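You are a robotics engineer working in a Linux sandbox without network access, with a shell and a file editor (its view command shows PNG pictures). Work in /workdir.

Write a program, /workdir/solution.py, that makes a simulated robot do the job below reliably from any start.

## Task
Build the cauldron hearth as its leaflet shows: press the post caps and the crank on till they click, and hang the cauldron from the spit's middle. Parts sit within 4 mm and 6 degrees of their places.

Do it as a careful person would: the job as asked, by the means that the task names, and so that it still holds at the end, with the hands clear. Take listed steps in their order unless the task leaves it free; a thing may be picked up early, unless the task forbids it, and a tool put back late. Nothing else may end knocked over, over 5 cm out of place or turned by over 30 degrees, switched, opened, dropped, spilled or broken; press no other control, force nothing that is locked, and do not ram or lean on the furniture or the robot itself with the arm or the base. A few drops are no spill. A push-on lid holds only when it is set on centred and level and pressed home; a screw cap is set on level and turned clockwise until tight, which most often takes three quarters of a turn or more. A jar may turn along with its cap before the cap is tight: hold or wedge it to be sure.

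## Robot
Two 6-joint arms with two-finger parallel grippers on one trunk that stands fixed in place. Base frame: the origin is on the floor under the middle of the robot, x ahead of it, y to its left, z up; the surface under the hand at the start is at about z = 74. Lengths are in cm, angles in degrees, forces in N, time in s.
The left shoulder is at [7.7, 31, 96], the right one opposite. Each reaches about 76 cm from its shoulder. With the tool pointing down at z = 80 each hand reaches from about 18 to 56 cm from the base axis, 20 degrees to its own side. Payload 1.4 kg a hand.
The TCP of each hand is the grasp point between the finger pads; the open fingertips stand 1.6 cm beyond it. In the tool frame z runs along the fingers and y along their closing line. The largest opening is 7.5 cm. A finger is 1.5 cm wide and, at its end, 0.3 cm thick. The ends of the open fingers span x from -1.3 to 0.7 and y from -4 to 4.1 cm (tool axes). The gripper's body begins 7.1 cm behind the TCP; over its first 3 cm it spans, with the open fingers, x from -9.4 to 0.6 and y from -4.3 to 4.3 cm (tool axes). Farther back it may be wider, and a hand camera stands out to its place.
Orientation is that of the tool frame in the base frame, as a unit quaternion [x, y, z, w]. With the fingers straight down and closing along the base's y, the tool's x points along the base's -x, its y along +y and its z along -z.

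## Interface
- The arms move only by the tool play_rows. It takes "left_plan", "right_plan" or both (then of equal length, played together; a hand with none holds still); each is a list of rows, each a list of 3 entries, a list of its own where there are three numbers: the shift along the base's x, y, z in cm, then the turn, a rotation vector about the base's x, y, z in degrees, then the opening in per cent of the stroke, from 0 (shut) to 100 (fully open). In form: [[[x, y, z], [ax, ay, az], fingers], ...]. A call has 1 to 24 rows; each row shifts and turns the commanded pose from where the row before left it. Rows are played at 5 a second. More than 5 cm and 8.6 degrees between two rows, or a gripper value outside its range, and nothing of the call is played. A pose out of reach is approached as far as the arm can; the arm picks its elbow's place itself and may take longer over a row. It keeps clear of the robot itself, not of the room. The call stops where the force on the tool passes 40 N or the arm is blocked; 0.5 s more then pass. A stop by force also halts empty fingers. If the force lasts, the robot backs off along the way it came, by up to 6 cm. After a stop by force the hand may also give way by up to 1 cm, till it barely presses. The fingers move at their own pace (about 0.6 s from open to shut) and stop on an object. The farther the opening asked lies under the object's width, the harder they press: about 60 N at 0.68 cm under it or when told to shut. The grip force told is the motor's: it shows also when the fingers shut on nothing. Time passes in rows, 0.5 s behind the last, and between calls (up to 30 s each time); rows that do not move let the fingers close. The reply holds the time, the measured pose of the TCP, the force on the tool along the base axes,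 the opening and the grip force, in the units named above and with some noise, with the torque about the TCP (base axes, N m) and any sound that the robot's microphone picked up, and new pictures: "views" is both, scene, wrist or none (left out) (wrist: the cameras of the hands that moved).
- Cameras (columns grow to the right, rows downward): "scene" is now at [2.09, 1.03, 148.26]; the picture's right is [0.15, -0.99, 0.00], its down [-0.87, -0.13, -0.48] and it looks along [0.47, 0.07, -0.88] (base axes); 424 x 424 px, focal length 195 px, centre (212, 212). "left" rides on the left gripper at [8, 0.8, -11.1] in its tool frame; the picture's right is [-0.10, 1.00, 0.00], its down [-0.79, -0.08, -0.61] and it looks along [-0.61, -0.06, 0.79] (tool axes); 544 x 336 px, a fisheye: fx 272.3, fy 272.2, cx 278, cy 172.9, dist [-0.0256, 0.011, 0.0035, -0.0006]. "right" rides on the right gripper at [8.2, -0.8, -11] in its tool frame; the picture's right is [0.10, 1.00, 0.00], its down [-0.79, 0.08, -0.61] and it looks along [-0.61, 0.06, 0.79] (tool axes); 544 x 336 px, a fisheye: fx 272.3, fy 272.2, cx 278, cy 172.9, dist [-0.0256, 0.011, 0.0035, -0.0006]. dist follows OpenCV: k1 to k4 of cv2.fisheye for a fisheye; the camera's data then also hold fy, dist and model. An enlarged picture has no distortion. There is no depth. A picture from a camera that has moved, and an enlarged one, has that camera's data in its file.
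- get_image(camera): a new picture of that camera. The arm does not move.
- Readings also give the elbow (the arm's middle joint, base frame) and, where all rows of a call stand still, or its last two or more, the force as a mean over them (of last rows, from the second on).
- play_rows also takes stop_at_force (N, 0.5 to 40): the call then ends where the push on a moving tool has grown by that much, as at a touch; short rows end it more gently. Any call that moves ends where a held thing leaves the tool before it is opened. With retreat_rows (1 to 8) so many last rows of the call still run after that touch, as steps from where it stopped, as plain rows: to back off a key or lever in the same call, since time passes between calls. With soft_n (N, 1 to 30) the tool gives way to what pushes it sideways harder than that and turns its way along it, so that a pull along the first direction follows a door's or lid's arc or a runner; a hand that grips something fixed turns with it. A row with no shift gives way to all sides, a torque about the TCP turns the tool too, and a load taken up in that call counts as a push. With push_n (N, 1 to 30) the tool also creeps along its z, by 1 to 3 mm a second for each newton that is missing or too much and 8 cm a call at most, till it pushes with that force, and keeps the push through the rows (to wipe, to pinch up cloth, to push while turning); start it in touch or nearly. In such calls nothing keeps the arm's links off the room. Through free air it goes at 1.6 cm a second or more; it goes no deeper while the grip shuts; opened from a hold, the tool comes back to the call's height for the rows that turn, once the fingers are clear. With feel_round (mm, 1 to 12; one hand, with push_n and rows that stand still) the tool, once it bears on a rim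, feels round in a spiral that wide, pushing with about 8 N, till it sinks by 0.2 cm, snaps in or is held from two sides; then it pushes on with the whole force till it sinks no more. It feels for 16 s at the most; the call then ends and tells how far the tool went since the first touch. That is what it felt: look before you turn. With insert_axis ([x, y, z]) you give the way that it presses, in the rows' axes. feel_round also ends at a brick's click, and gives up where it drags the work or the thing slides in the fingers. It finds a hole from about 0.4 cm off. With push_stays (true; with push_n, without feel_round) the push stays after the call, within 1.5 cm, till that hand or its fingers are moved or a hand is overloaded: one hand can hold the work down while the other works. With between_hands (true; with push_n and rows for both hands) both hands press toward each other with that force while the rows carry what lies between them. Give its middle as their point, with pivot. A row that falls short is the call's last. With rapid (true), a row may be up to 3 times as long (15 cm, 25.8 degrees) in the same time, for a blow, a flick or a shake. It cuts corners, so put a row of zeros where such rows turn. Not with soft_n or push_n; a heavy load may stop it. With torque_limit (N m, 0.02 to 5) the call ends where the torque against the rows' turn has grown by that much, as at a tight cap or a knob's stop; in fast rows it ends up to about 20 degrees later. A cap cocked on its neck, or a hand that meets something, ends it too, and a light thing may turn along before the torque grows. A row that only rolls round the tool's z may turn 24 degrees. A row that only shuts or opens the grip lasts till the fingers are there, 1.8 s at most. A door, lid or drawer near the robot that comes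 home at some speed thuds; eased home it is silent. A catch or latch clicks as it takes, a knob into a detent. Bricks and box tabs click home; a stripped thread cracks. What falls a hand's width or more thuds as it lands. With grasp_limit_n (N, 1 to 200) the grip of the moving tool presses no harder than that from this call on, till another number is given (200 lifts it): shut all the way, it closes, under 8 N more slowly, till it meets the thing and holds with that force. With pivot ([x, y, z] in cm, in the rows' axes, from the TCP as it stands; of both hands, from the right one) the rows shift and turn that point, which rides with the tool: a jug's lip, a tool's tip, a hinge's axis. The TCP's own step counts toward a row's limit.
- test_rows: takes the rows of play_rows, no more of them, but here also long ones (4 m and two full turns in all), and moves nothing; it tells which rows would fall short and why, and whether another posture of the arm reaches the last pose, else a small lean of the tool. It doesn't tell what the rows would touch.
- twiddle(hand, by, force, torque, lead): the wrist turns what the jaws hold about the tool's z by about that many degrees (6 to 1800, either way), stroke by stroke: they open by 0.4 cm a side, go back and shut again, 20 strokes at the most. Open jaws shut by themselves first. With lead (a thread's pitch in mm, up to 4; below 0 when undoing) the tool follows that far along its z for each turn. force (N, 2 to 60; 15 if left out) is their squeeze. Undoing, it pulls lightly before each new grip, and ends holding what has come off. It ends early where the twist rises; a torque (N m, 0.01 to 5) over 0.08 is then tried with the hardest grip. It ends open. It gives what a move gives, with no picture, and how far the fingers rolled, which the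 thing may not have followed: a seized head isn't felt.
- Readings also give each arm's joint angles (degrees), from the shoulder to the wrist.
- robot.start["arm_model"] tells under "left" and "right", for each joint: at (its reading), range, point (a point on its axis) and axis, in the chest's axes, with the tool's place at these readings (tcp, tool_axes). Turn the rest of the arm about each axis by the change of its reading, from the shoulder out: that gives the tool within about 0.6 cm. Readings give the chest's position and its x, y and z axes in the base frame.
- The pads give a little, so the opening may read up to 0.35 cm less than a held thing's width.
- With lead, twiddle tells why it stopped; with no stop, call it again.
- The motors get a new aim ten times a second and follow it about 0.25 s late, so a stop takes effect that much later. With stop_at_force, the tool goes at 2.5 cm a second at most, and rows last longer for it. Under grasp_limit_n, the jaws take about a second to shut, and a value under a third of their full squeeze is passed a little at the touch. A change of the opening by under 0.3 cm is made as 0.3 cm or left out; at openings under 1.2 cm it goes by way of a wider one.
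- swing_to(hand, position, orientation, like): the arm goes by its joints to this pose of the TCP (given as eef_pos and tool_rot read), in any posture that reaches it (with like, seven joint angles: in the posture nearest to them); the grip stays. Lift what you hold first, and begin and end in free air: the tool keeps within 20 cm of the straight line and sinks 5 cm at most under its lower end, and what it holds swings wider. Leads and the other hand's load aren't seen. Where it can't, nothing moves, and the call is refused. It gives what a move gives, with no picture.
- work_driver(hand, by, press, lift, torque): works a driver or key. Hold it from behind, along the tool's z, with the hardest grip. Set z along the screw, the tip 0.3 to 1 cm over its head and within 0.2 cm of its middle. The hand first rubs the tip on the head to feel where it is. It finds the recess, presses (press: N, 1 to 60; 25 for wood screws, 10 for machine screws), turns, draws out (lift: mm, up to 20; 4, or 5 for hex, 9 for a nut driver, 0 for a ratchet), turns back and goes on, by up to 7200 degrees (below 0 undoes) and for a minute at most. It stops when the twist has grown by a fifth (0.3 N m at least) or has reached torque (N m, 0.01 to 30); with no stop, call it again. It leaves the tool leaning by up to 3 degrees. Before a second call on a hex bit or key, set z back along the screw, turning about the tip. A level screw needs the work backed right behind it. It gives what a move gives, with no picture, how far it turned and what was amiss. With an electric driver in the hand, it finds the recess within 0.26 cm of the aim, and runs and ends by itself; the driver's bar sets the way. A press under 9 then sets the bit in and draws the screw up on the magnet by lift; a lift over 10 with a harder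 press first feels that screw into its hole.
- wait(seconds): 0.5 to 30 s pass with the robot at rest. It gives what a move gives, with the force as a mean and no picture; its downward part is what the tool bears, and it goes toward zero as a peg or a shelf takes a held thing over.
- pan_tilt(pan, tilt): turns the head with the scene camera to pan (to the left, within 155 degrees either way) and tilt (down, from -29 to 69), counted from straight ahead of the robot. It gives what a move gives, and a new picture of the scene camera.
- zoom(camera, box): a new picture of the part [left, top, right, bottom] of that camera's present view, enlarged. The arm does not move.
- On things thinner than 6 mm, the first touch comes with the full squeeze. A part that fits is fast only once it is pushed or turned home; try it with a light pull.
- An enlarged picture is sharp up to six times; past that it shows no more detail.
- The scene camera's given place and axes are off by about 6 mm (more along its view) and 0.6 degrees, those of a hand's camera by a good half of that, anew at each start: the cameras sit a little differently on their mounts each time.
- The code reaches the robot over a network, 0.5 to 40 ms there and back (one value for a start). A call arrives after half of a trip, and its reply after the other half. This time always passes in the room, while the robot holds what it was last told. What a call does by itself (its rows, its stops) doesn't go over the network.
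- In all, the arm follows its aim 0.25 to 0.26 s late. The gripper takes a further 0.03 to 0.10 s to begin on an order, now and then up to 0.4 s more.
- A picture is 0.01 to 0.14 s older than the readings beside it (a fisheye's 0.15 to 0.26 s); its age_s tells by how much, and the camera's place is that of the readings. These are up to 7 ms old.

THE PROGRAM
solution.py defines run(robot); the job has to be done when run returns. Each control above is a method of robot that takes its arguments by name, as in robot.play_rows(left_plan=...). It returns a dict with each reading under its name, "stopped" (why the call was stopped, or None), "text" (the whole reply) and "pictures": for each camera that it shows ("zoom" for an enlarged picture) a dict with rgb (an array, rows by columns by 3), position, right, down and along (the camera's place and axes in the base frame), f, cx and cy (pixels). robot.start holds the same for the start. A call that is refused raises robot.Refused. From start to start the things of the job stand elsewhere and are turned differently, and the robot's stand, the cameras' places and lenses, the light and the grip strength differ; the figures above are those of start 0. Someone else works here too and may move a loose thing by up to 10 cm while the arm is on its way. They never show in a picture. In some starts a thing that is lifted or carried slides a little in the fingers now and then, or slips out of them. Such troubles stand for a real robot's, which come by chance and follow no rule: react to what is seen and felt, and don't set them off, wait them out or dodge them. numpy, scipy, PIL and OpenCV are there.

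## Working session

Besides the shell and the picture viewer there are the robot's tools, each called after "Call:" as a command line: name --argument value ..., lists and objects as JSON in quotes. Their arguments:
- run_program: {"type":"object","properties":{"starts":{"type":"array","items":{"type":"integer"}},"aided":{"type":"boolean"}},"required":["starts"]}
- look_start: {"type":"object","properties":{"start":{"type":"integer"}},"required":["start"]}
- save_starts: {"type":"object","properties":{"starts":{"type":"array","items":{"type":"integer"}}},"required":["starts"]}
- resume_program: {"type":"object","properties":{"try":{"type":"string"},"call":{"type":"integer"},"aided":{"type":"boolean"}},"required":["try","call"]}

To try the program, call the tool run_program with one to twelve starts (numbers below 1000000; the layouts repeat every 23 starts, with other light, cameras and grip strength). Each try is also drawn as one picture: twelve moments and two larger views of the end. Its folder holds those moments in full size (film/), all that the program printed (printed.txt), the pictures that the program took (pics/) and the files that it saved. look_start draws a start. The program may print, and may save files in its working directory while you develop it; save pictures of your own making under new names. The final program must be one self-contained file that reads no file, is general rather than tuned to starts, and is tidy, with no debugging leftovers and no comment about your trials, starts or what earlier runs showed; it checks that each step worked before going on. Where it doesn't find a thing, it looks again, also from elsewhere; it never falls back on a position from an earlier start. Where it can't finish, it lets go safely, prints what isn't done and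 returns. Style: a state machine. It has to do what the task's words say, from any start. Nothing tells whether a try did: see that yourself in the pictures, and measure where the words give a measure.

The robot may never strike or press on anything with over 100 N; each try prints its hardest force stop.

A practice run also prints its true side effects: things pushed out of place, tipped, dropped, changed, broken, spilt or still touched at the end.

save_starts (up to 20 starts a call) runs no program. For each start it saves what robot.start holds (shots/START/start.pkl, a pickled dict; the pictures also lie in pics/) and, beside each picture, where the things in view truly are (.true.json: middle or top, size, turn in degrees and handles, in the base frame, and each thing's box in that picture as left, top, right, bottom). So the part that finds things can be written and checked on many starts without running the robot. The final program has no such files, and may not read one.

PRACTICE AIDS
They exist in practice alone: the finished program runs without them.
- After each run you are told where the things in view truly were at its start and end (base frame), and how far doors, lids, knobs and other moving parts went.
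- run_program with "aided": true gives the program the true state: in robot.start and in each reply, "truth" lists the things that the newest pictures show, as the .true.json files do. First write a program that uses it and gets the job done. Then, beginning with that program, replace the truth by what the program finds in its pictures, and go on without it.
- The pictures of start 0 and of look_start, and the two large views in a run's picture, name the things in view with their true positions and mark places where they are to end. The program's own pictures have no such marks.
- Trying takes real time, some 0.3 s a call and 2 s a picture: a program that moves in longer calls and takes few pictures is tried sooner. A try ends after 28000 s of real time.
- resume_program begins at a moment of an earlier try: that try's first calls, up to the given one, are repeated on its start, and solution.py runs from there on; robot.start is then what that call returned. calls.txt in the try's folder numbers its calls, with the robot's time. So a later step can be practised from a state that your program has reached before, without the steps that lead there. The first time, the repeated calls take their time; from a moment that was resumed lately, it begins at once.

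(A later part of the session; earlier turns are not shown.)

```bash
cd /workdir; cat src/60_arm.py src/68_plan.py
```

```text
# ---------------------------------------------------------------- the arms

class Setback(Exception):
    """A step went wrong; the job takes stock and tries again."""


def camera_pose(picture):
    axes = np.c_[picture["right"], picture["down"], picture["along"]]
    return pose(Rotation.from_matrix(axes).as_matrix(), picture["position"])


# Where a camera looks, in the tool frame, to see past the fingers; and the ways the hand may be turned for it.
PAST_FINGERS = unit((-0.33, 0, 0.94))
GLANCES = np.array([aim(yaw, pitch, roll) for yaw in range(-140, 141, 20) for pitch in range(-15, 61, 15)
                    for roll in range(-30, 31, 15)])

# How far a part may slide in the fingers from one look to the next.
SLIDE = spread((0.1, 0.03, 0.1), (0.6, 1.5, 0.6))
# The share of what the last look told about the hand that the next one has to confirm.
FORGETTING = 0.35


class Arm:
    """One arm: where its hand truly is, what it has been told, and what it holds."""

    def __init__(self, robot, world, name):
        self.robot, self.world, self.name = robot, world, name
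        self.side = 1 if name == "left" else -1
        self.chain = Chain(self.side)
        self.lens = {key: robot.start["pictures"][name][key] for key in ("f", "cx", "cy")}
        self.frame_size = np.array(np.shape(robot.start["pictures"][name]["rgb"])[1::-1])
        self.command = self.tool(robot.start)
        mount = inverse(self.command) @ camera_pose(robot.start["pictures"][name])
        self.calibration = Calibration(self.chain, mount)
        self.bias, self.opening = pose(), STROKE
        self.sag, self.heading = np.zeros((2, 6))
        self.effort, self.contact = np.zeros((2, 3))
        self.held = self.other = self.grip = None
        self.read(robot.start)
        self.goal = self.q

    def tool(self, reply):
        return pose(Rotation.from_quat(reply[self.name + "_tool_rot"]).as_matrix(), reply[self.name + "_eef_pos"])

    def read(self, reply):
        self.reading, self.width = self.tool(reply), reply[self.name + "_width"]
        self.force = np.array(reply.get(self.name + "_mean force", reply[self.name + "_ft_force"]))
        self.q = self.chain.inverse(self.reading)
        self.hand = Frame(self.bias @ self.calibration.truth(self.q))
        if self.held:
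            self.held.parent = self.hand

    def is_empty(self):
        """Whether the fingers have shut farther than what they were to grip would let them."""
        return self.width < max(self.grip[0] - 0.6, 0.15)

    def holds_well(self):
        """Whether the held part is as thick as the fingers stand open, some way in from the edges of their pads."""
        x, y, z = carry(self.held.local, self.held.shape.dots).T
        y = y[(z < 1.45) & (x < 0.55) & (x > z - 2)]
        return len(y) > 0 and np.ptp(y) > self.width - 0.25

    def dots(self):
        links, sizes = arm_balls(self.chain, self.q[None])
        return ball_dots(np.r_[links[0], hand_centres(self.hand.T[None], self.width)[0]], np.r_[sizes, BALLS[:, 3]])

    def load(self):
        return carry(self.held.local, self.held.shape.dots[::6]) if self.held else None

    def aloft(self, T):
        """How high above the ground the hand and its load are in each of a stack of poses."""
        points = np.concatenate([hand_centres(T, self.width + LEAVE_SLACK), carry(T, self.load())], 1)
        return (points[..., 2] - self.world.level(points) - np.r_[BALLS[:, 3], 0 * self.load()[:, 0]]).min(1)

    def screens(self, margin):
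        half = self.width / 2 + 0.1
        return [Frame(shift(0, y, 0), self.hand, shape, margin) for y, shape in zip((half, -half, 0), PIECES)]

    # -- moving

    def play(self, commands, rest=2, **options):
        """Play commanded poses and some rows at rest."""
        rows, percent = [], float(np.clip(100 * self.opening / STROKE, 0, 100))
        for T in list(commands) + [None] * rest:
            x = np.zeros(6) if T is None else twist(T, self.command)
            self.command = nudge(self.command, x)
            n = int(max(np.linalg.norm(x[:3]) / 4.8, np.degrees(np.linalg.norm(x[3:])) / 8.3)) + 1
            rows += [[(x[:3] / n).tolist(), np.degrees(x[3:] / n).tolist(), percent]] * n
        for chunk in np.array_split(np.arange(len(rows)), (len(rows) + 23) // 24):
            reply = self.robot.play_rows(**{self.name + "_plan": [rows[i] for i in chunk]}, **options)
            self.read(reply)
            self.world.clicked |= "snap" in reply["text"] or "click" in reply["text"]
            if reply["stopped"] or "out of reach" in reply["text"]:
                self.start_afresh()
                raise Setback(reply["stopped"] or f"the {self.name} arm fell short")

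    def start_afresh(self):
        """The robot has dropped part of what it was told: go on from where the arm is."""
        self.command, self.goal, self.effort = self.chain.forward(self.q + self.sag), self.q, np.zeros(3)

    def at_ease(self):
        """Learn each joint's sag from how it has followed its command, now that nothing touches the hand."""
        cm, degrees = gap(self.chain.forward(self.goal), self.reading)
        if cm > 2 or degrees > 5:
            self.start_afresh()
        self.sag = np.clip(self.sag + 0.6 * (self.goal - self.q), -2, 2)
        self.goal, self.effort = self.q, np.zeros(3)

    def order(self, q, torques=0.0):
        """The command that takes the joints on to a posture, against their friction, if nothing is in the way."""
        if leeway(q) < -3:
            self.goal = self.q
            raise Setback("a pose is out of reach")
        self.heading = np.clip(self.heading + (q - self.goal) / 0.15, -1, 1)
        self.goal = q
        return self.chain.forward(q + self.sag + self.heading * DRAG + torques * GIVE)

    def line(self, poses, step):
        """Commands along straight lines through true poses."""
        commands = []
        for T in poses:
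            start = self.bias @ self.calibration.truth(self.goal)
            x = twist(T, start)
            n = int(max(np.linalg.norm(x[:3]), np.degrees(np.linalg.norm(x[3:])) / 2.5) / step) + 1
            way = np.array([nudge(start, x * k / n) for k in range(1, n + 1)])
            commands += map(self.order, self.calibration.posture(inverse(self.bias) @ way))
        return commands

    def glide(self, *poses, step=1.0, **options):
        """Move straight through free air."""
        self.play(self.line(poses, step), 3, **options)
        self.at_ease()

    def settle(self, T, point=(0, 0, 0), within=0.06, way=np.zeros(3), **options):
        """Glide to a pose, and again till a point of the tool is close enough to its place; less so along a way."""
        for _ in range(5):
            self.glide(T, step=0.6, **options)
            miss = carry(self.hand.T, point) - carry(T, point)
            if np.linalg.norm(miss - 0.7 * way * (miss @ way)) < within:
                break

    def bear(self, point, *stages):
        """Work in touch. Each stage is a pose to aim at, the force with which a point of the tool
        is to bear on what it meets there, and the rows to take for it."""
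        commands, start, effort = [], self.bias @ self.calibration.truth(self.goal), self.effort
        for T, force, rows in stages:
            for k in np.arange(1, rows + 1) / rows:
                q = self.calibration.posture(inverse(self.bias) @ nudge(start, k * twist(T, start)))
                commands.append(self.order(q, self.chain.torques(q, carry(T, point), (1 - k) * effort + k * force)))
            start, effort = T, force * np.ones(3)
        self.effort, self.contact = effort, point
        self.play(commands, 3)

    def relax(self, by=np.inf):
        """Stay, and bear so many newtons less on whatever the hand meets."""
        force = np.linalg.norm(self.effort)
        self.bear(self.contact, (self.hand.T, unit(self.effort) * max(force - by, 0), 1 + int(min(force, by) / 4)))

    def travel(self, T, margin=2.0):
        """Go to a pose round whatever is in the way."""
        goal, space = self.calibration.posture(T), Space(self, floor=self.world.headroom())
        path = None
        for room in (margin, margin / 2) if leeway(goal) > -1 else ():
            path = space.route(goal, room) if path is None else path
        if path is None:
            raise Setback("no way leads there")
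        self.bias = pose()
        self.play([self.order(q) for q in path])
        self.at_ease()

    def park(self, margin=2.5):
        T = pose(aim(20 * self.side), (26, 42 * self.side, 101))
        if gap(T, self.hand.T)[0] > 4:
            self.travel(T, margin)

    def open(self, width, **options):
        self.opening = min(width, STROKE)
        self.play([], 4, **options)

    # -- looking

    def look(self, point, radius):
        """An enlarged picture of what lies within a radius of a point."""
        camera = Frame(self.calibration.mount, self.hand)
        x, y, z = d = carry(inverse(camera.T), point)
        f, off_axis = self.lens["f"], max(np.hypot(x, y), 1e-6)
        centre = np.array([self.lens["cx"], self.lens["cy"]]) + f * np.arctan2(off_axis, z) * d[:2] / off_axis
        half = int(np.clip(f * np.arctan2(radius, np.linalg.norm(d)), 50, 160))
        left, top = np.clip(centre, half, self.frame_size - half).astype(int) - half
        box = [int(v) for v in (left, top, left + 2 * half, top + 2 * half)]
        picture = self.robot.zoom(camera=self.name, box=box)["pictures"]["zoom"]
        view = View(self.name, picture, camera, self.screens(0.1) + self.other.screens(0.4))
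        view.doubt = self.calibration.doubt(self.q)
        return view

    def viewpoints(self, point, distances, margin, but=()):
        """Poses from which the camera sees a point, the camera's places, and what speaks against each."""
        eye = self.calibration.mount[:3, 3]
        T = np.vstack([pose(GLANCES, point - GLANCES @ (eye + d * PAST_FINGERS)) for d in distances])
        space, eyes = Space(self, alone=True, floor=self.world.headroom()), carry(T, eye)
        cost = space.cost(T, self.width, margin, self.load())
        live = np.isfinite(cost)
        cost[live] += 12 * Space(self, but, alone=True).screened(eyes[live], point, 1.5)
        cost[live] += np.abs(self.calibration.posture(T[live]) - self.q).max(1) / 100
        return T, eyes, cost + np.repeat(distances, len(GLANCES)) / 4

    def refine(self, views, parts):
        """Fit the hand and some parts to views just taken; gives the support of the slab and of each part."""
        view, things, bodies = views[0], self.world.things(), [self.world.slab] + parts
        self.hand.T = nudge(self.hand.T, FORGETTING * twist(self.calibration.truth(self.q), self.hand.T))
        free = [Free(self.hand, view.doubt)] + [Free(part, part.doubt) for part in parts]
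        fits = []
        for shifted in (bodies, parts, []):
            farthest = 0
            for body, variable in zip(bodies, free):
                variable.reset()
                edges = Edges(view, body, things)
                if body in shifted and len(edges) > 25:
                    pixels = best_shift([edges], 0.5 * edges.scale())
                    take_shift([edges], pixels, variable)
                    farthest = max(farthest, np.linalg.norm(pixels))
            edges = fit([(v, body) for body in bodies for v in views], free, things, (12, 8, 5, 3, 3))
            backing = [support([e for e in edges if e.body is body]) for body in bodies]
            worth = sum(backing) + backing[1] - 0.002 * sum(variable.surprise() for variable in free)
            fits.append((worth, backing, [(variable.frame.local, variable.covariance) for variable in free]))
            if farthest < 6:
                break
        _, backing, ((self.hand.local, _), *found) = max(fits, key=lambda f: f[0])
        self.bias = self.hand.T @ inverse(self.calibration.truth(self.q))
        for part, (part.local, covariance) in zip(parts, found):
            part.doubt = covariance + (about(SLIDE, part.local[:3, 3]) if part is self.held else spread(0.05, 0.3))
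        return backing

    def refit(self, views, part, guesses, doubt):
        """Fit a part from each of several guesses at its pose and keep the best; gives its support.

        A pose counts less if little of the part would show in it, or if it is turned far from the first guess."""
        things, fits = self.world.things(), []
        for part.T in guesses:
            free = Free(part, doubt)
            edges = [Edges(views[-1], part, things)]
            take_shift(edges, best_shift(edges, 27), free)
            edges = fit([(view, part) for view in views], [free], things, (12, 8, 5, 3), 150)
            fits.append((support(edges), sum(len(e) * e.step for e in edges), gap(part.T, guesses[0])[1],
                         part.local, free.covariance + spread(0.1, 1)))
        enough = max(f[1] for f in fits) / 2 + 1
        backing, _, _, part.local, part.doubt = max(fits, key=lambda f: f[0] * min(f[1] / enough, 1) - f[2] / 2500)
        return backing

    def regain(self, views, before):
        """Find the held part again after it has slid or swung far in the fingers; gives its support."""
        pad, down = shift(0, 0, 0.7), unit(-self.hand.T[2, :3] * (1, 0, 1))
        moves = [(degrees, outward * EZ) for degrees in (0, 7, -7, *range(15, 350, 15)) for outward in (0, 0.7)]
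        moves += [(degrees, drop * down) for degrees in (0, 10, -10) for drop in (0.6, 1.2, 1.8, 2.4)]
        guesses = [self.hand.T @ pad @ pose(turn(EY, degrees), move) @ inverse(pad) @ before for degrees, move in moves]
        return self.refit(views, self.held, guesses, about(spread((0.4, 0.05, 0.4), (3, 6, 3)), before[:3, 3]))

    def measure(self, views, parts, guesses=()):
        """Settle where some parts are, and the hand that sees them; tells whether the first of them is there."""
        part, before = parts[0], parts[0].local
        if len(guesses) > 1:
            self.refit(views, part, guesses, part.doubt)
        backing = self.refine(views, parts)[1]
        if backing < 0.63 and part is self.held:
            backing = self.regain(views, before)
        for seated in parts:
            if seated.seat:
                seated.seat.rest(seated)
        part.sure = backing > 0.45
        if not part.sure:
            part.local = before
        return part.sure and not (not part.seat and self.world.flips(part, views[-1:], [], 1.5))

    def sees(self, parts, point=None, guesses=()):
        """Look at a part, and at a point if that is away from it; tells whether it is about where it is thought to be."""
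        part = parts[0]
        views = [self.look(part.middle, part.shape.radius + 1.5)]
        if point is not None and np.linalg.norm(point - part.middle) + part.shape.radius > 5:
            views.insert(0, self.look(point, 3.5))
        return self.measure(views, parts, guesses)

    def sight(self, parts, point=None, guesses=()):
        if not self.sees(parts, point, guesses):
            raise Setback(f"the {parts[0].kind.name} isn't where it was")

    def calibrate(self):
        """Look at the slab from many postures and learn how the readings differ from the truth."""
        slab, calibration = self.world.slab, self.calibration
        for attempt in range(16):
            known = len(calibration.views)
            if known == 10:
                break
            margin = 5.0 if known < 2 else 3.0
            T, eyes, cost = self.viewpoints(slab.T[:3, 3], [self.world.rng.uniform(22, 28) + 3 * (known < 2)], margin)
            cost[(eyes - slab.T[:3, 3])[:, 2] < 15] = np.inf
            choice = self.world.rng.permutation(np.flatnonzero(cost < cost.min() + (0.3 if known < 2 else 2.5)))[:60]
            postures = calibration.posture(T[choice])
            news = [calibration.novelty(q) - np.abs(q - self.q).max() / 150 for q in postures]
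            self.travel(T[choice[np.argmax(news)]], margin - 1)
            backing, camera, covariance = self.world.find_camera(self.look(slab.T[:3, 3], 12), known < 4)
            if backing > 0.75:
                calibration.learn(self.q, camera, covariance / 2)
                self.hand = Frame(calibration.truth(self.q))
        return len(calibration.views) > 5


def pick_costs(arm, part, lenient=False, but=()):
    """What speaks against each grip and twin for lifting a part from where it lies."""
    grips, lift = part.kind.grips, [shift(0, 0, h) @ part.T for h in (0, 1.5, 3)]
    space = Space(arm, [part, *but], alone=True, lenient=lenient)
    return grips.costs(space, lift, TAKE_SLACK) + grips.drawbacks[:, None]


def plan_pick(arms, part, seat, barred, lenient):
    """The arm, the grip and its twin with which a part is best taken to its seat; None if there are none.

    On its way the part may be passed to the other hand, or set down and taken anew.
    barred are the hand poses that have been tried in vain."""
    grips, picks, places, plans = part.kind.grips, {}, {}, []
    for arm in arms:
        picks[arm] = pick_costs(arm, part, lenient)
        for T in barred:
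            picks[arm] += 4 * (np.abs(part.T @ grips.poses - T).max((2, 3)) < 0.6)
        places[arm] = seat.costs(grips, Space(arm, [part], alone=True, lenient=lenient))[0]
    anew = min(cost.min() for cost in places.values()) + SET_DOWN_COST * (1 + len(barred)) + grips.lay_costs
    for arm in arms:
        total = picks[arm].min(1) + np.minimum(places[arm], anew)
        plans.append((total.min(), arm, total.argmin()))
    for arm in arms:
        if picks[arm].min() + places[arm.other].min() + PASSING_COST < min(plan[0] for plan in plans):
            passing = Handover(arm, grips, picks[arm].min(1), arm.other, grips, places[arm.other] + grips.drawbacks)
            plans.append((passing.cost + PASSING_COST, arm, passing.give))
    cost, arm, k = min(plans, key=lambda plan: plan[0])
    return (arm, k, picks[arm][k].argmin()) if np.isfinite(cost) else None


def plan_clearing(arms, part):
    """A loose part that keeps the hands from another one, and the arm, grip and twin to take it away with; or None."""
    tree, plans = cKDTree(carry(part.T, part.shape.dots)), [(np.inf, None)]
    for other in arms[0].world.parts:
        distance = tree.query(carry(other.T, other.shape.dots))[0].min()
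        if other.found and other is not part and not other.seat and distance < 8:
            afterward = min(SET_DOWN_COST + distance, *(pick_costs(arm, part, but=[other]).min() for arm in arms))
            for arm in arms:
                cost = pick_costs(arm, other) + other.kind.grips.lay_costs[:, None]
                plans.append((afterward + cost.min(), (other, arm, *np.unravel_index(cost.argmin(), cost.shape))))
    return min(plans, key=lambda plan: plan[0])[1]


def plan_set_down(arm, seat):
    """The pose in which a hand best lays its part on the board, to be taken to a seat later; None if there is none.

    A part that is held badly is moved and turned as little as may be."""
    part, world, rng = arm.held, arm.world, arm.world.rng
    kind, held, now, space = part.kind, part.local, part.T[:3, :3], Space(arm, alone=True)
    levelled = turn_onto(now @ kind.ups[(kind.ups @ now[2]).argmax()], EZ) @ now
    R = [turn(EZ, rng.uniform(0, 360)) @ turn_onto(up, EZ) for up in rng.choice(kind.ups, 10000)]
    R = np.array(R + [turn(EZ, rng.normal(0, 30)) @ U for U in (levelled, levelled, now) * 1000])
    spots = carry(world.slab.T, rng.uniform((-15, -30, 0), (9, 30, 0), (len(R), 3)))
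    poses = pose(R, world.drop(kind, R, spots - R @ kind.shape.centre)[0])
    dots = carry(poses, kind.shape.dots[::len(kind.shape.dots) // 40])
    x, y, _ = np.moveaxis(carry(inverse(world.slab.T), dots), -1, 0)
    inside = np.min([np.minimum(v - low, high - v) for v, (low, high) in zip((x, y), BOARD_EDGES)], (0, 2))
    room = clearance(space.tree, dots, np.zeros(dots.shape[1]), 6.0)
    free = (inside > 1) & (room > 1.2) & (world.level(dots).max(1) < SLAB_TOP + BOARD_Z + 0.1)
    poses, hands = poses[free], poses[free] @ inverse(held)
    fall = np.maximum(-arm.aloft(hands), 0)
    hands[:, 2, 3] += fall
    cost = space.cost(hands, arm.width + LEAVE_SLACK, -0.1) - 0.5 * room[free] + 20 * fall * (1 + fall)
    cost += 2 * (carry(poses, kind.shape.centre)[:, 2] - SLAB_TOP)
    cost += 40 * ((poses[:, 2, :3] @ kind.ups.T).max(1) < 0.999) + 10 * kind.stands * (poses[:, 2, 2] < 0.9)
    cost += (0.2 if arm.holds_well() else 3) * np.array([np.dot(gap(T, arm.hand.T), (0.1, 0.02)) for T in hands])
    cost += space.cost(hands @ shift(0, 0, -arm.grip[1]), arm.width + LEAVE_SLACK, 0.7)
    choice = sample(cost, 24)
    places = {a: seat.costs(kind.grips, Space(a, [part], alone=True, lenient=True))[0] for a in (arm, arm.other)}
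    for i in choice:
        part.T = poses[i]
        cost[i] += min(PASSING_COST + 20, *((pick_costs(a, part).min(1) + place).min() for a, place in places.items()))
    part.local = held
    return hands[choice[cost[choice].argmin()]] if len(choice) else None
```

```bash
cd /workdir; cat src/80_job.py
```

```text
# ---------------------------------------------------------------- the job

SQUEEZE, LEAN, MOST_SETBACKS = 45, 14, 8


class Job:
    """The state machine: each state is a method that returns the next one."""

    def __init__(self, robot):
        self.world = World(make_kinds())
        self.arms = [Arm(robot, self.world, name) for name in ("left", "right")]
        self.arms[0].other, self.arms[1].other = self.arms[::-1]
        self.finder = Finder(robot, self.world, self.arms)
        self.seats = make_seats(self.world)
        self.seat, self.arm = self.seats[0], self.arms[0]
        self.part = self.anchor = self.passing = self.clearing = None
        self.barred, self.tries = [], 0

    def run(self, state):
        while state:
            try:
                state = state()
            except Setback as setback:
                print("setback:", setback)
                self.seat.setbacks += 1
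                state = self.recover if self.seat.setbacks < MOST_SETBACKS + 4 else self.give_up

    # -- taking stock

    def survey(self):
        if not self.finder.survey():
            raise Setback("the slab isn't to be found")
        return self.calibrate

    def calibrate(self):
        for arm in self.arms:
            arm.other.park()
            if not arm.calibrate():
                raise Setback(f"the {arm.name} hand doesn't see the slab")
        self.finder.surveyed = True
        return self.inspect

    def inspect(self):
        loose = [part for part in self.world.parts if not part.sure]
        for part in sorted(loose, key=lambda p: (not p.found, p.middle[1])):
            self.finder.find(part)
        return self.choose

    def choose(self):
        empty = [seat for seat in self.seats if not seat.part]
        if not empty:
            return self.review
        self.seat = empty[0]
        spare = [p for p in self.world.parts if p.kind is self.seat.kind and not p.seat]
        self.part = min(spare, key=lambda p: (not p.found, np.linalg.norm(p.middle - self.seat.T[:3, 3])))
        if not self.part.sure and not self.finder.find(self.part):
            raise Setback(f"the {self.part.kind.name} isn't to be found")
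        placed = self.seat.holds(self.part) and (self.seat.clicked or not self.seat.clicks)
        return self.check if placed else self.pick

    # -- taking a part

    def close_in(self, arm, part, grips, k, twin):
        """Go to a part, watching it, and shut the fingers on it."""
        grip, width = grips.poses[k, twin], grips.widths[k]
        arm.open(width + TAKE_SLACK)
        arm.travel(part.T @ grip @ shift(0, 0, -grips.stand_offs[k]))
        arm.sight([part], guesses=part.kind.spun(part.T))
        arm.grip = (width, grips.stand_offs[k])
        arm.glide(part.T @ grip @ shift(0, 0, -grips.stand_offs[k]), part.T @ grip @ shift(0, 0, -2))
        arm.sight([part])
        arm.settle(part.T @ grip @ shift(0, 0, -1.5), within=0.15)
        arm.settle(part.T @ grip, within=0.2, stop_at_force=10)
        arm.open(0, grasp_limit_n=SQUEEZE)
        arm.play([], 3)
        if arm.is_empty() or arm.width > width + 0.3:
            part.sure = False
            raise Setback(f"the fingers missed the {part.kind.name}")

    def take(self, arm, grips, k, twin):
        """Grip the part; the fingers have drawn it into line with them."""
        part, grip = self.part, grips.poses[k, twin]
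        self.close_in(arm, part, grips, k, twin)
        miss = twist(inverse(arm.hand.T) @ part.T @ grip, pose()) * (1, 0, 1, 0, 1, 0)
        part.parent, part.local = arm.hand, nudge(pose(), miss) @ inverse(grip)
        part.doubt = about(spread((0.15, 0.08, 0.15), 2), part.local[:3, 3])
        arm.other.held, arm.held, self.arm, self.tries = None, part, arm, 0
        self.world.clicked = False

    def let_go(self, arm):
        """Open a hand that has closed in on something, and draw it back."""
        if arm.grip:
            width, stand_off = arm.grip
            arm.relax()
            if arm.held:
                arm.held.attach(self.world.slab)
                arm.held.doubt = spread(0.15, min(2.5, 8 / arm.held.shape.radius))
            arm.held = None
            arm.open(max(width + LEAVE_SLACK, arm.width + 0.4))
            arm.grip = None
            arm.glide(arm.hand.T @ shift(0, 0, -stand_off), step=0.7)

    def lift(self, arm):
        """Raise the part that was just taken; one that is caught is left where it is."""
        start = arm.hand.T
        with suppress(Setback):
            arm.glide(shift(0, 0, 3) @ start, step=0.6, stop_at_force=20)
        if gap(arm.hand.T, start)[0] < 1:
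            self.let_go(arm)
            self.part.sure = False
            raise Setback(f"the {self.part.kind.name} doesn't come free")

    def pick(self):
        part, seat = self.part, self.seat
        plan = plan_pick(self.arms, part, seat, self.barred, False)
        if plan is None and all(np.isinf(pick_costs(arm, part).min()) for arm in self.arms):
            self.clearing = plan_clearing(self.arms, part)
            if self.clearing:
                return self.clear_away
        plan = plan or plan_pick(self.arms, part, seat, self.barred, True)
        if plan is None:
            part.sure = False
            raise Setback(f"no grip suits the {part.kind.name}")
        arm, k, twin = plan
        arm.other.park()
        self.barred.append(part.T @ part.kind.grips.poses[k, twin])
        self.take(arm, part.kind.grips, k, twin)
        if seat.has_entered(part) and not isinstance(seat, HookSeat):
            return self.steady if isinstance(seat, CrankSeat) else self.push
        self.lift(arm)
        return self.carry

    def clear_away(self):
        """Take up a part that keeps the hands from the one whose turn it is."""
        self.part, arm, k, twin = self.clearing
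        self.seat.setbacks += 1
        arm.other.park()
        self.take(arm, self.part.kind.grips, k, twin)
        self.tries = 2
        self.lift(arm)
        return self.set_down

    def present_grip(self):
        return Grips(self.part.kind, inverse(self.part.local)[None], np.array(self.arm.grip[:1]), np.zeros(1))

    def carry(self):
        arm, seat = self.arm, self.seat
        arm.sight([self.part], guesses=self.part.kind.spun(self.part.T))
        if not arm.holds_well():
            self.tries += 2
            raise Setback(f"the {self.part.kind.name} is slipping from the fingers")
        grips = self.present_grip()
        (cost,), (turned,), (twin,) = seat.costs(grips, Space(arm, alone=True, lenient=True))
        if cost > PASSING_COST + 8:
            takes = self.part.kind.grips
            costs = seat.costs(takes, Space(arm.other, [self.part], alone=True))[0] + takes.drawbacks
            self.passing = Handover(arm, grips, np.zeros(1), arm.other, takes, costs)
            if self.passing.cost + PASSING_COST < cost:
                return self.hand_over
            if np.isinf(cost):
                self.tries += 2
                raise Setback(f"the {self.part.kind.name} can't be put on as it is held")
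        seat.turn = turned
        arm.other.park()
        arm.travel(seat.course()[-1] @ grips.poses[0, twin])
        return {HookSeat: self.hang, CrankSeat: self.steady}.get(type(seat), self.insert)

    def hand_over(self):
        giver, passing = self.arm, self.passing
        giver.travel(passing.offer)
        giver.sight([self.part])
        self.part.doubt = spread(0.3, 1.5)
        self.take(giver.other, passing.takes, *passing.take)
        self.let_go(giver)
        giver.park()
        return self.carry

    def steady(self):
        """The free hand takes the spit by its knob, pointing along it as nearly as it can."""
        arm, (spit,), way = self.arm.other, self.seat.bases, self.seat.way
        grips = spit.kind.grips_at([((0, 0, 9.75), EY, 1.6, 0)])
        cost = grips.costs(Space(arm, [spit]), [spit.T], TAKE_SLACK) + grips.drawbacks[:, None]
        cost += 6 * (spit.T @ grips.poses)[..., :3, 2] @ way
        if np.isinf(cost.min()):
            raise Setback("the spit's knob is out of reach")
        self.close_in(arm, spit, grips, *np.unravel_index(cost.argmin(), cost.shape))
        self.anchor = arm.hand.T
        return self.push if self.seat.has_entered(self.part) else self.insert

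    # -- putting it on

    def aim(self, short, low=None, back=0.0):
        """The hand's pose that has the part so far short of its seat, perhaps leaning toward low and set back."""
        T = self.part.kind.nearest(self.seat.short(short), self.part.T)
        if low is not None:
            tip = carry(T, self.seat.tip)
            T = pose(turn(np.cross(low, self.seat.way), LEAN), tip - back * low) @ shift(-tip) @ T
        return T @ inverse(self.part.local)

    @property
    def tip(self):
        """The point of the part that meets the seat first, in the tool frame."""
        return carry(inverse(self.arm.hand.T) @ self.part.kind.nearest(self.part.T, self.seat.T), self.seat.tip)

    def left_to_go(self):
        return float(self.seat.miss(self.part)[0])

    def engaged(self):
        return self.left_to_go() < self.seat.entry - self.seat.give

    def sight_seat(self):
        point, bases = self.seat.watch()[0], self.seat.bases
        near = [p for p in self.world.parts if p.seat and p not in bases and np.linalg.norm(p.middle - point) < 4]
        before = self.part.local
        self.arm.sight([self.part] + bases + near, point)
        if self.part.kind.apart(before, self.part.local) > 1.5:
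            raise Setback(f"the {self.part.kind.name} has slid in the fingers")

    def lows(self):
        """The sides toward which the part can lean at the opening, the best first."""
        lows = self.seat.lows @ self.seat.T[:3, :3].T
        if not len(lows):
            return []
        hands = np.array([self.aim(self.seat.depth - 0.2, low) for low in lows])
        cost = Space(self.arm, alone=True).cost(hands, self.arm.width, 0.3)
        cost -= 2 * np.abs(unit(lows) @ self.arm.hand.T[:3, 1])
        return [lows[i] for i in np.argsort(cost) if np.isfinite(cost[i])]

    def insert(self):
        """Find the opening; later attempts allow for the camera's having misjudged its distance."""
        arm, seat = self.arm, self.seat
        self.sight_seat()
        lows = self.lows()[:3] or [None]
        for attempt, depth_error in enumerate((0, 0, 0.15, -0.15, 0.3, -0.3)):
            low = lows[attempt % len(lows)]
            arm.glide(self.aim(seat.depth + 1.3, low, 1))
            sight_line = unit(seat.watch()[0] - carry(arm.hand.T, arm.calibration.mount[:3, 3]))
            aside = shift(depth_error * np.cross(seat.way, np.cross(sight_line, seat.way)))
            for short in (0.7, 0.4):
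                self.sight_seat()
                arm.settle(aside @ self.aim(seat.depth + short, low, 1), self.tip, 0.06 if low is None else 0.1, seat.way)
            if low is None:
                self.slip_in(aside, 40 * attempt)
            else:
                self.lean_in(aside, low)
            if self.engaged():
                return self.push
            arm.relax()
            arm.glide(shift(-seat.way) @ arm.hand.T)
            self.sight_seat()
        raise Setback(f"the {self.part.kind.name} doesn't go in")

    def slip_in(self, aside, phase):
        """Go straight in; if the part is held up, rub it to and fro."""
        arm, way = self.arm, self.seat.way
        inside = aside @ self.aim(max(self.seat.depth - 0.7, 0) - self.seat.give)
        arm.bear(self.tip, (inside, 0.5 * way, 5 + int(5 * self.seat.give)))
        sides = circle(2.0, 0, 5, phase=phase)[[0, 2, 4, 1, 3]] @ turn_onto(EZ, way).T
        for side in [0 * way, *sides]:
            if not self.engaged():
                arm.bear(self.tip, (inside, way + side, 2), (inside, way, 2))

    def lean_in(self, aside, low):
        """Dip the low edge into the opening, slide it up to the wall and stand the part upright."""
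        arm, depth, way = self.arm, self.seat.depth, self.seat.way
        side, across = unit(low), unit(np.cross(way, low))
        dipped, leaning, upright, inside = aside @ [self.aim(depth, low, 1), self.aim(depth, low),
                                                    self.aim(depth - 0.3), self.aim(depth - 0.7)]
        arm.bear(self.tip, (dipped, 0, 2), (dipped, 2.5 * way, 2))
        arm.bear(self.tip, *[(leaning, 2.5 * way + push * side + rub * across, 2)
                             for push, rub in ((1.5, 0), (2.5, 1), (3, -1), (3, 1), (3, -1), (3, 0))])
        arm.bear(self.tip, (upright, 3.5 * way + 1.5 * side, 8), (inside, 2.5 * way, 3))

    def push(self):
        """Take the part down to its seat."""
        arm, seat = self.arm, self.seat
        while self.left_to_go() > 0.6 - seat.give:
            before = self.left_to_go()
            arm.bear(self.tip, (self.aim(before - 0.5), 0.5 * seat.push * seat.way, 3))
            if before - self.left_to_go() < 0.15:
                break
        if not seat.give:
            arm.bear(self.tip, (self.aim(max(self.left_to_go() - 0.6, 0)), 0, 3))
            self.sight_seat()
        if isinstance(seat, LogSeat):
            arm.settle(self.aim(0.1), self.tip, 0.08, seat.way)
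            return self.release
        home = self.aim(max(self.left_to_go() - 0.6, -seat.give))
        arm.bear(self.tip, (home, 0, 2), (home, seat.push * seat.way, 2))
        if seat.give:
            arm.bear(self.tip, (self.aim(min(self.left_to_go() + 0.5, max(self.left_to_go(), 0))), 0, 3))
        return self.press if seat.clicks else self.release

    def press(self):
        """Push harder and harder till the part clicks, then ease off."""
        arm, seat = self.arm, self.seat
        force, most = 2, min(arm.chain.strength(arm.q, seat.T[:3, 3], seat.way), HARDEST_PUSH)
        while force < most and not self.world.clicked:
            force = min(force + 2, most)
            self.bear_on(force, force + 1)
        seat.presses += 1
        seat.clicked |= self.world.clicked
        for force in np.arange(force - 2, -3, -3):
            self.bear_on(max(force, 0), max(force - 1, 0))
        return self.release

    def bear_on(self, force, against):
        """Push the part along its way; a hand on the spit's knob pushes against it."""
        arm, other, way = self.arm, self.arm.other, self.seat.way
        arm.bear(self.tip, (self.aim(self.left_to_go()), force * way, 2))
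        if other.grip:
            yielded = way * (twist(other.hand.T, self.anchor)[:3] @ way)
            other.bear((0, 0, 0.6), (shift(yielded) @ self.anchor, -against * way - EZ, 2))

    def swing(self):
        """Turn the crank, which is on, till it hangs down."""
        arm, part, grips = self.arm, self.part, self.part.kind.grips
        space = Space(arm, [part])
        for share in (1, 0.5, 0.25):
            arc = self.seat.arc(part, share)
            cost = np.maximum(grips.costs(space, arc, TAKE_SLACK), grips.costs(space, arc[-1:], LEAVE_SLACK))[:, 0]
            if np.isfinite(cost.min()):
                self.take(arm, grips, (cost + np.abs(grips.drawbacks - 1)).argmin(), 0)
                self.sight_seat()
                arm.glide(*[T @ inverse(part.local) for T in self.seat.arc(part, share)[1:]], step=0.6)
                return self.release
        raise Setback("the crank can't be turned")

    def hang(self):
        """Let the cauldron down beside the spit, and bring its hook round it."""
        for k in range(len(self.seat.COURSE) - 2, -1, -1):
            self.arm.glide(self.seat.course()[k] @ inverse(self.part.local), step=0.6, stop_at_force=12)
            self.sight_seat()
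        self.arm.settle(self.seat.course()[0] @ inverse(self.part.local), self.tip, 0.12, self.seat.T[:3, 0])
        return self.release

    def release(self):
        self.let_go(self.arm)
        if self.arm.other.grip:
            self.let_go(self.arm.other)
            self.arm.other.park()
        return self.check

    def check(self):
        seat, part = self.seat, self.part
        near = np.linalg.norm(self.arm.hand.T[:3, 3] - part.middle) < 15
        if not self.finder.confirm(seat, part, 0.3, self.arm if near else None):
            seat.clicked = False
            raise Setback(f"the {part.kind.name} doesn't sit right")
        if seat.clicks and not seat.clicked and seat.presses < 3:
            raise Setback(f"the {part.kind.name} hasn't clicked")
        if isinstance(seat, CrankSeat):
            seat.turn, seat.clicked = 0, True
            if seat.miss(part)[2] > 3.5 and seat.swings < 6:
                seat.swings += 1
                return self.swing
        seat.rest(part)
        seat.part, part.seat, self.barred = part, seat, []
        return self.choose

    # -- setbacks and the end

    def recover(self):
        """After a setback, get the hands free of the work and see what is left to go on with."""
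        arm, part, seat = self.arm, self.part, self.seat
        self.tries += 1
        while arm.effort.any() or arm.other.effort.any():
            max(self.arms, key=lambda a: np.linalg.norm(a.effort)).relax(4)
        if arm.held:
            arm.play([], 3)
            if arm.is_empty():
                part.attach(self.world.slab)
                part.found = part.sure = False
                arm.held = None
        if arm.held and (seat.clicked or seat.clicks and self.world.clicked):
            seat.clicked = True
            return self.release
        self.let_go(arm.other)
        if not arm.held:
            self.let_go(arm)
            if not self.finder.surveyed:
                return self.survey if seat.setbacks < 3 else self.finish
            return self.choose if seat.setbacks < MOST_SETBACKS else self.finish
        arm.relax()
        short, beside, _ = seat.miss(part)
        if isinstance(seat, HookSeat):
            course = seat.course()
            k = np.argmin([part.kind.apart(T, part.T) for T in course])
            if part.kind.apart(course[k], part.T) < 1.5:
                arm.glide(*[T @ inverse(part.local) for T in course[k:]], step=0.5)
        elif short < seat.depth + 1 and beside < 1:
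            arm.glide(shift((short - seat.depth - 1.5) * seat.way) @ arm.hand.T, step=0.4, stop_at_force=15)
        return self.carry if self.tries < 2 and seat.setbacks < MOST_SETBACKS else self.set_down

    def set_down(self):
        """Lay the held part on a free spot, to take it anew or to leave it there."""
        arm, part = self.arm, self.part
        arm.sees([part])
        T = plan_set_down(arm, next(seat for seat in self.seats if seat.kind is part.kind and not seat.part))
        if T is None:
            raise Setback(f"there is no room to set the {part.kind.name} down")
        lying = T @ part.local
        arm.other.park()
        arm.travel(shift(0, 0, 3) @ T)
        if arm.sees([part]) and part.kind.apart(lying, T @ part.local) < 1.5:
            T = lying @ inverse(part.local)
        T = shift(0, 0, -arm.aloft(T[None])[0]) @ T
        arm.glide(shift(0, 0, 0.5) @ T)
        arm.bear(carry(part.local, part.shape.centre), (T, -1.5 * EZ, 4))
        self.let_go(arm)
        part.found, part.sure = True, False
        return self.choose if self.seat.setbacks < MOST_SETBACKS else self.finish

    def review(self):
        """Look once more at every part that bears no other; one that has left its place has to be put on again."""
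        bases = [base for seat in self.seats for base in seat.bases]
        for self.seat in self.seats:
            seat, part = self.seat, self.seat.part
            if part not in bases:
                seat.part = part.seat = None
                if not self.finder.confirm(seat, part, 0.4):
                    seat.clicked = False
                    raise Setback(f"the {part.kind.name} has left its place")
                if seat.miss(part)[2] > 5 and isinstance(seat, CrankSeat):
                    raise Setback("the crank has turned")
                seat.rest(part)
                seat.part, part.seat = part, seat
        return self.finish

    def give_up(self):
        """Lower what a hand still holds till it touches something, and let go."""
        for arm in self.arms:
            with suppress(Setback):
                if arm.held:
                    T = arm.hand.T
                    arm.glide(shift(0, 0, -arm.aloft(T[None])[0]) @ T, step=0.4, stop_at_force=10)
            with suppress(Setback):
                self.let_go(arm)
        return self.finish

    def finish(self):
        for arm in self.arms:
            with suppress(Setback):
                arm.park()
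        undone = [seat.kind.name for seat in self.seats if not seat.part]
        print("not done: " + ", ".join(undone) if undone else "the hearth is built")


def run(robot):
    job = Job(robot)
    job.run(job.survey)
```

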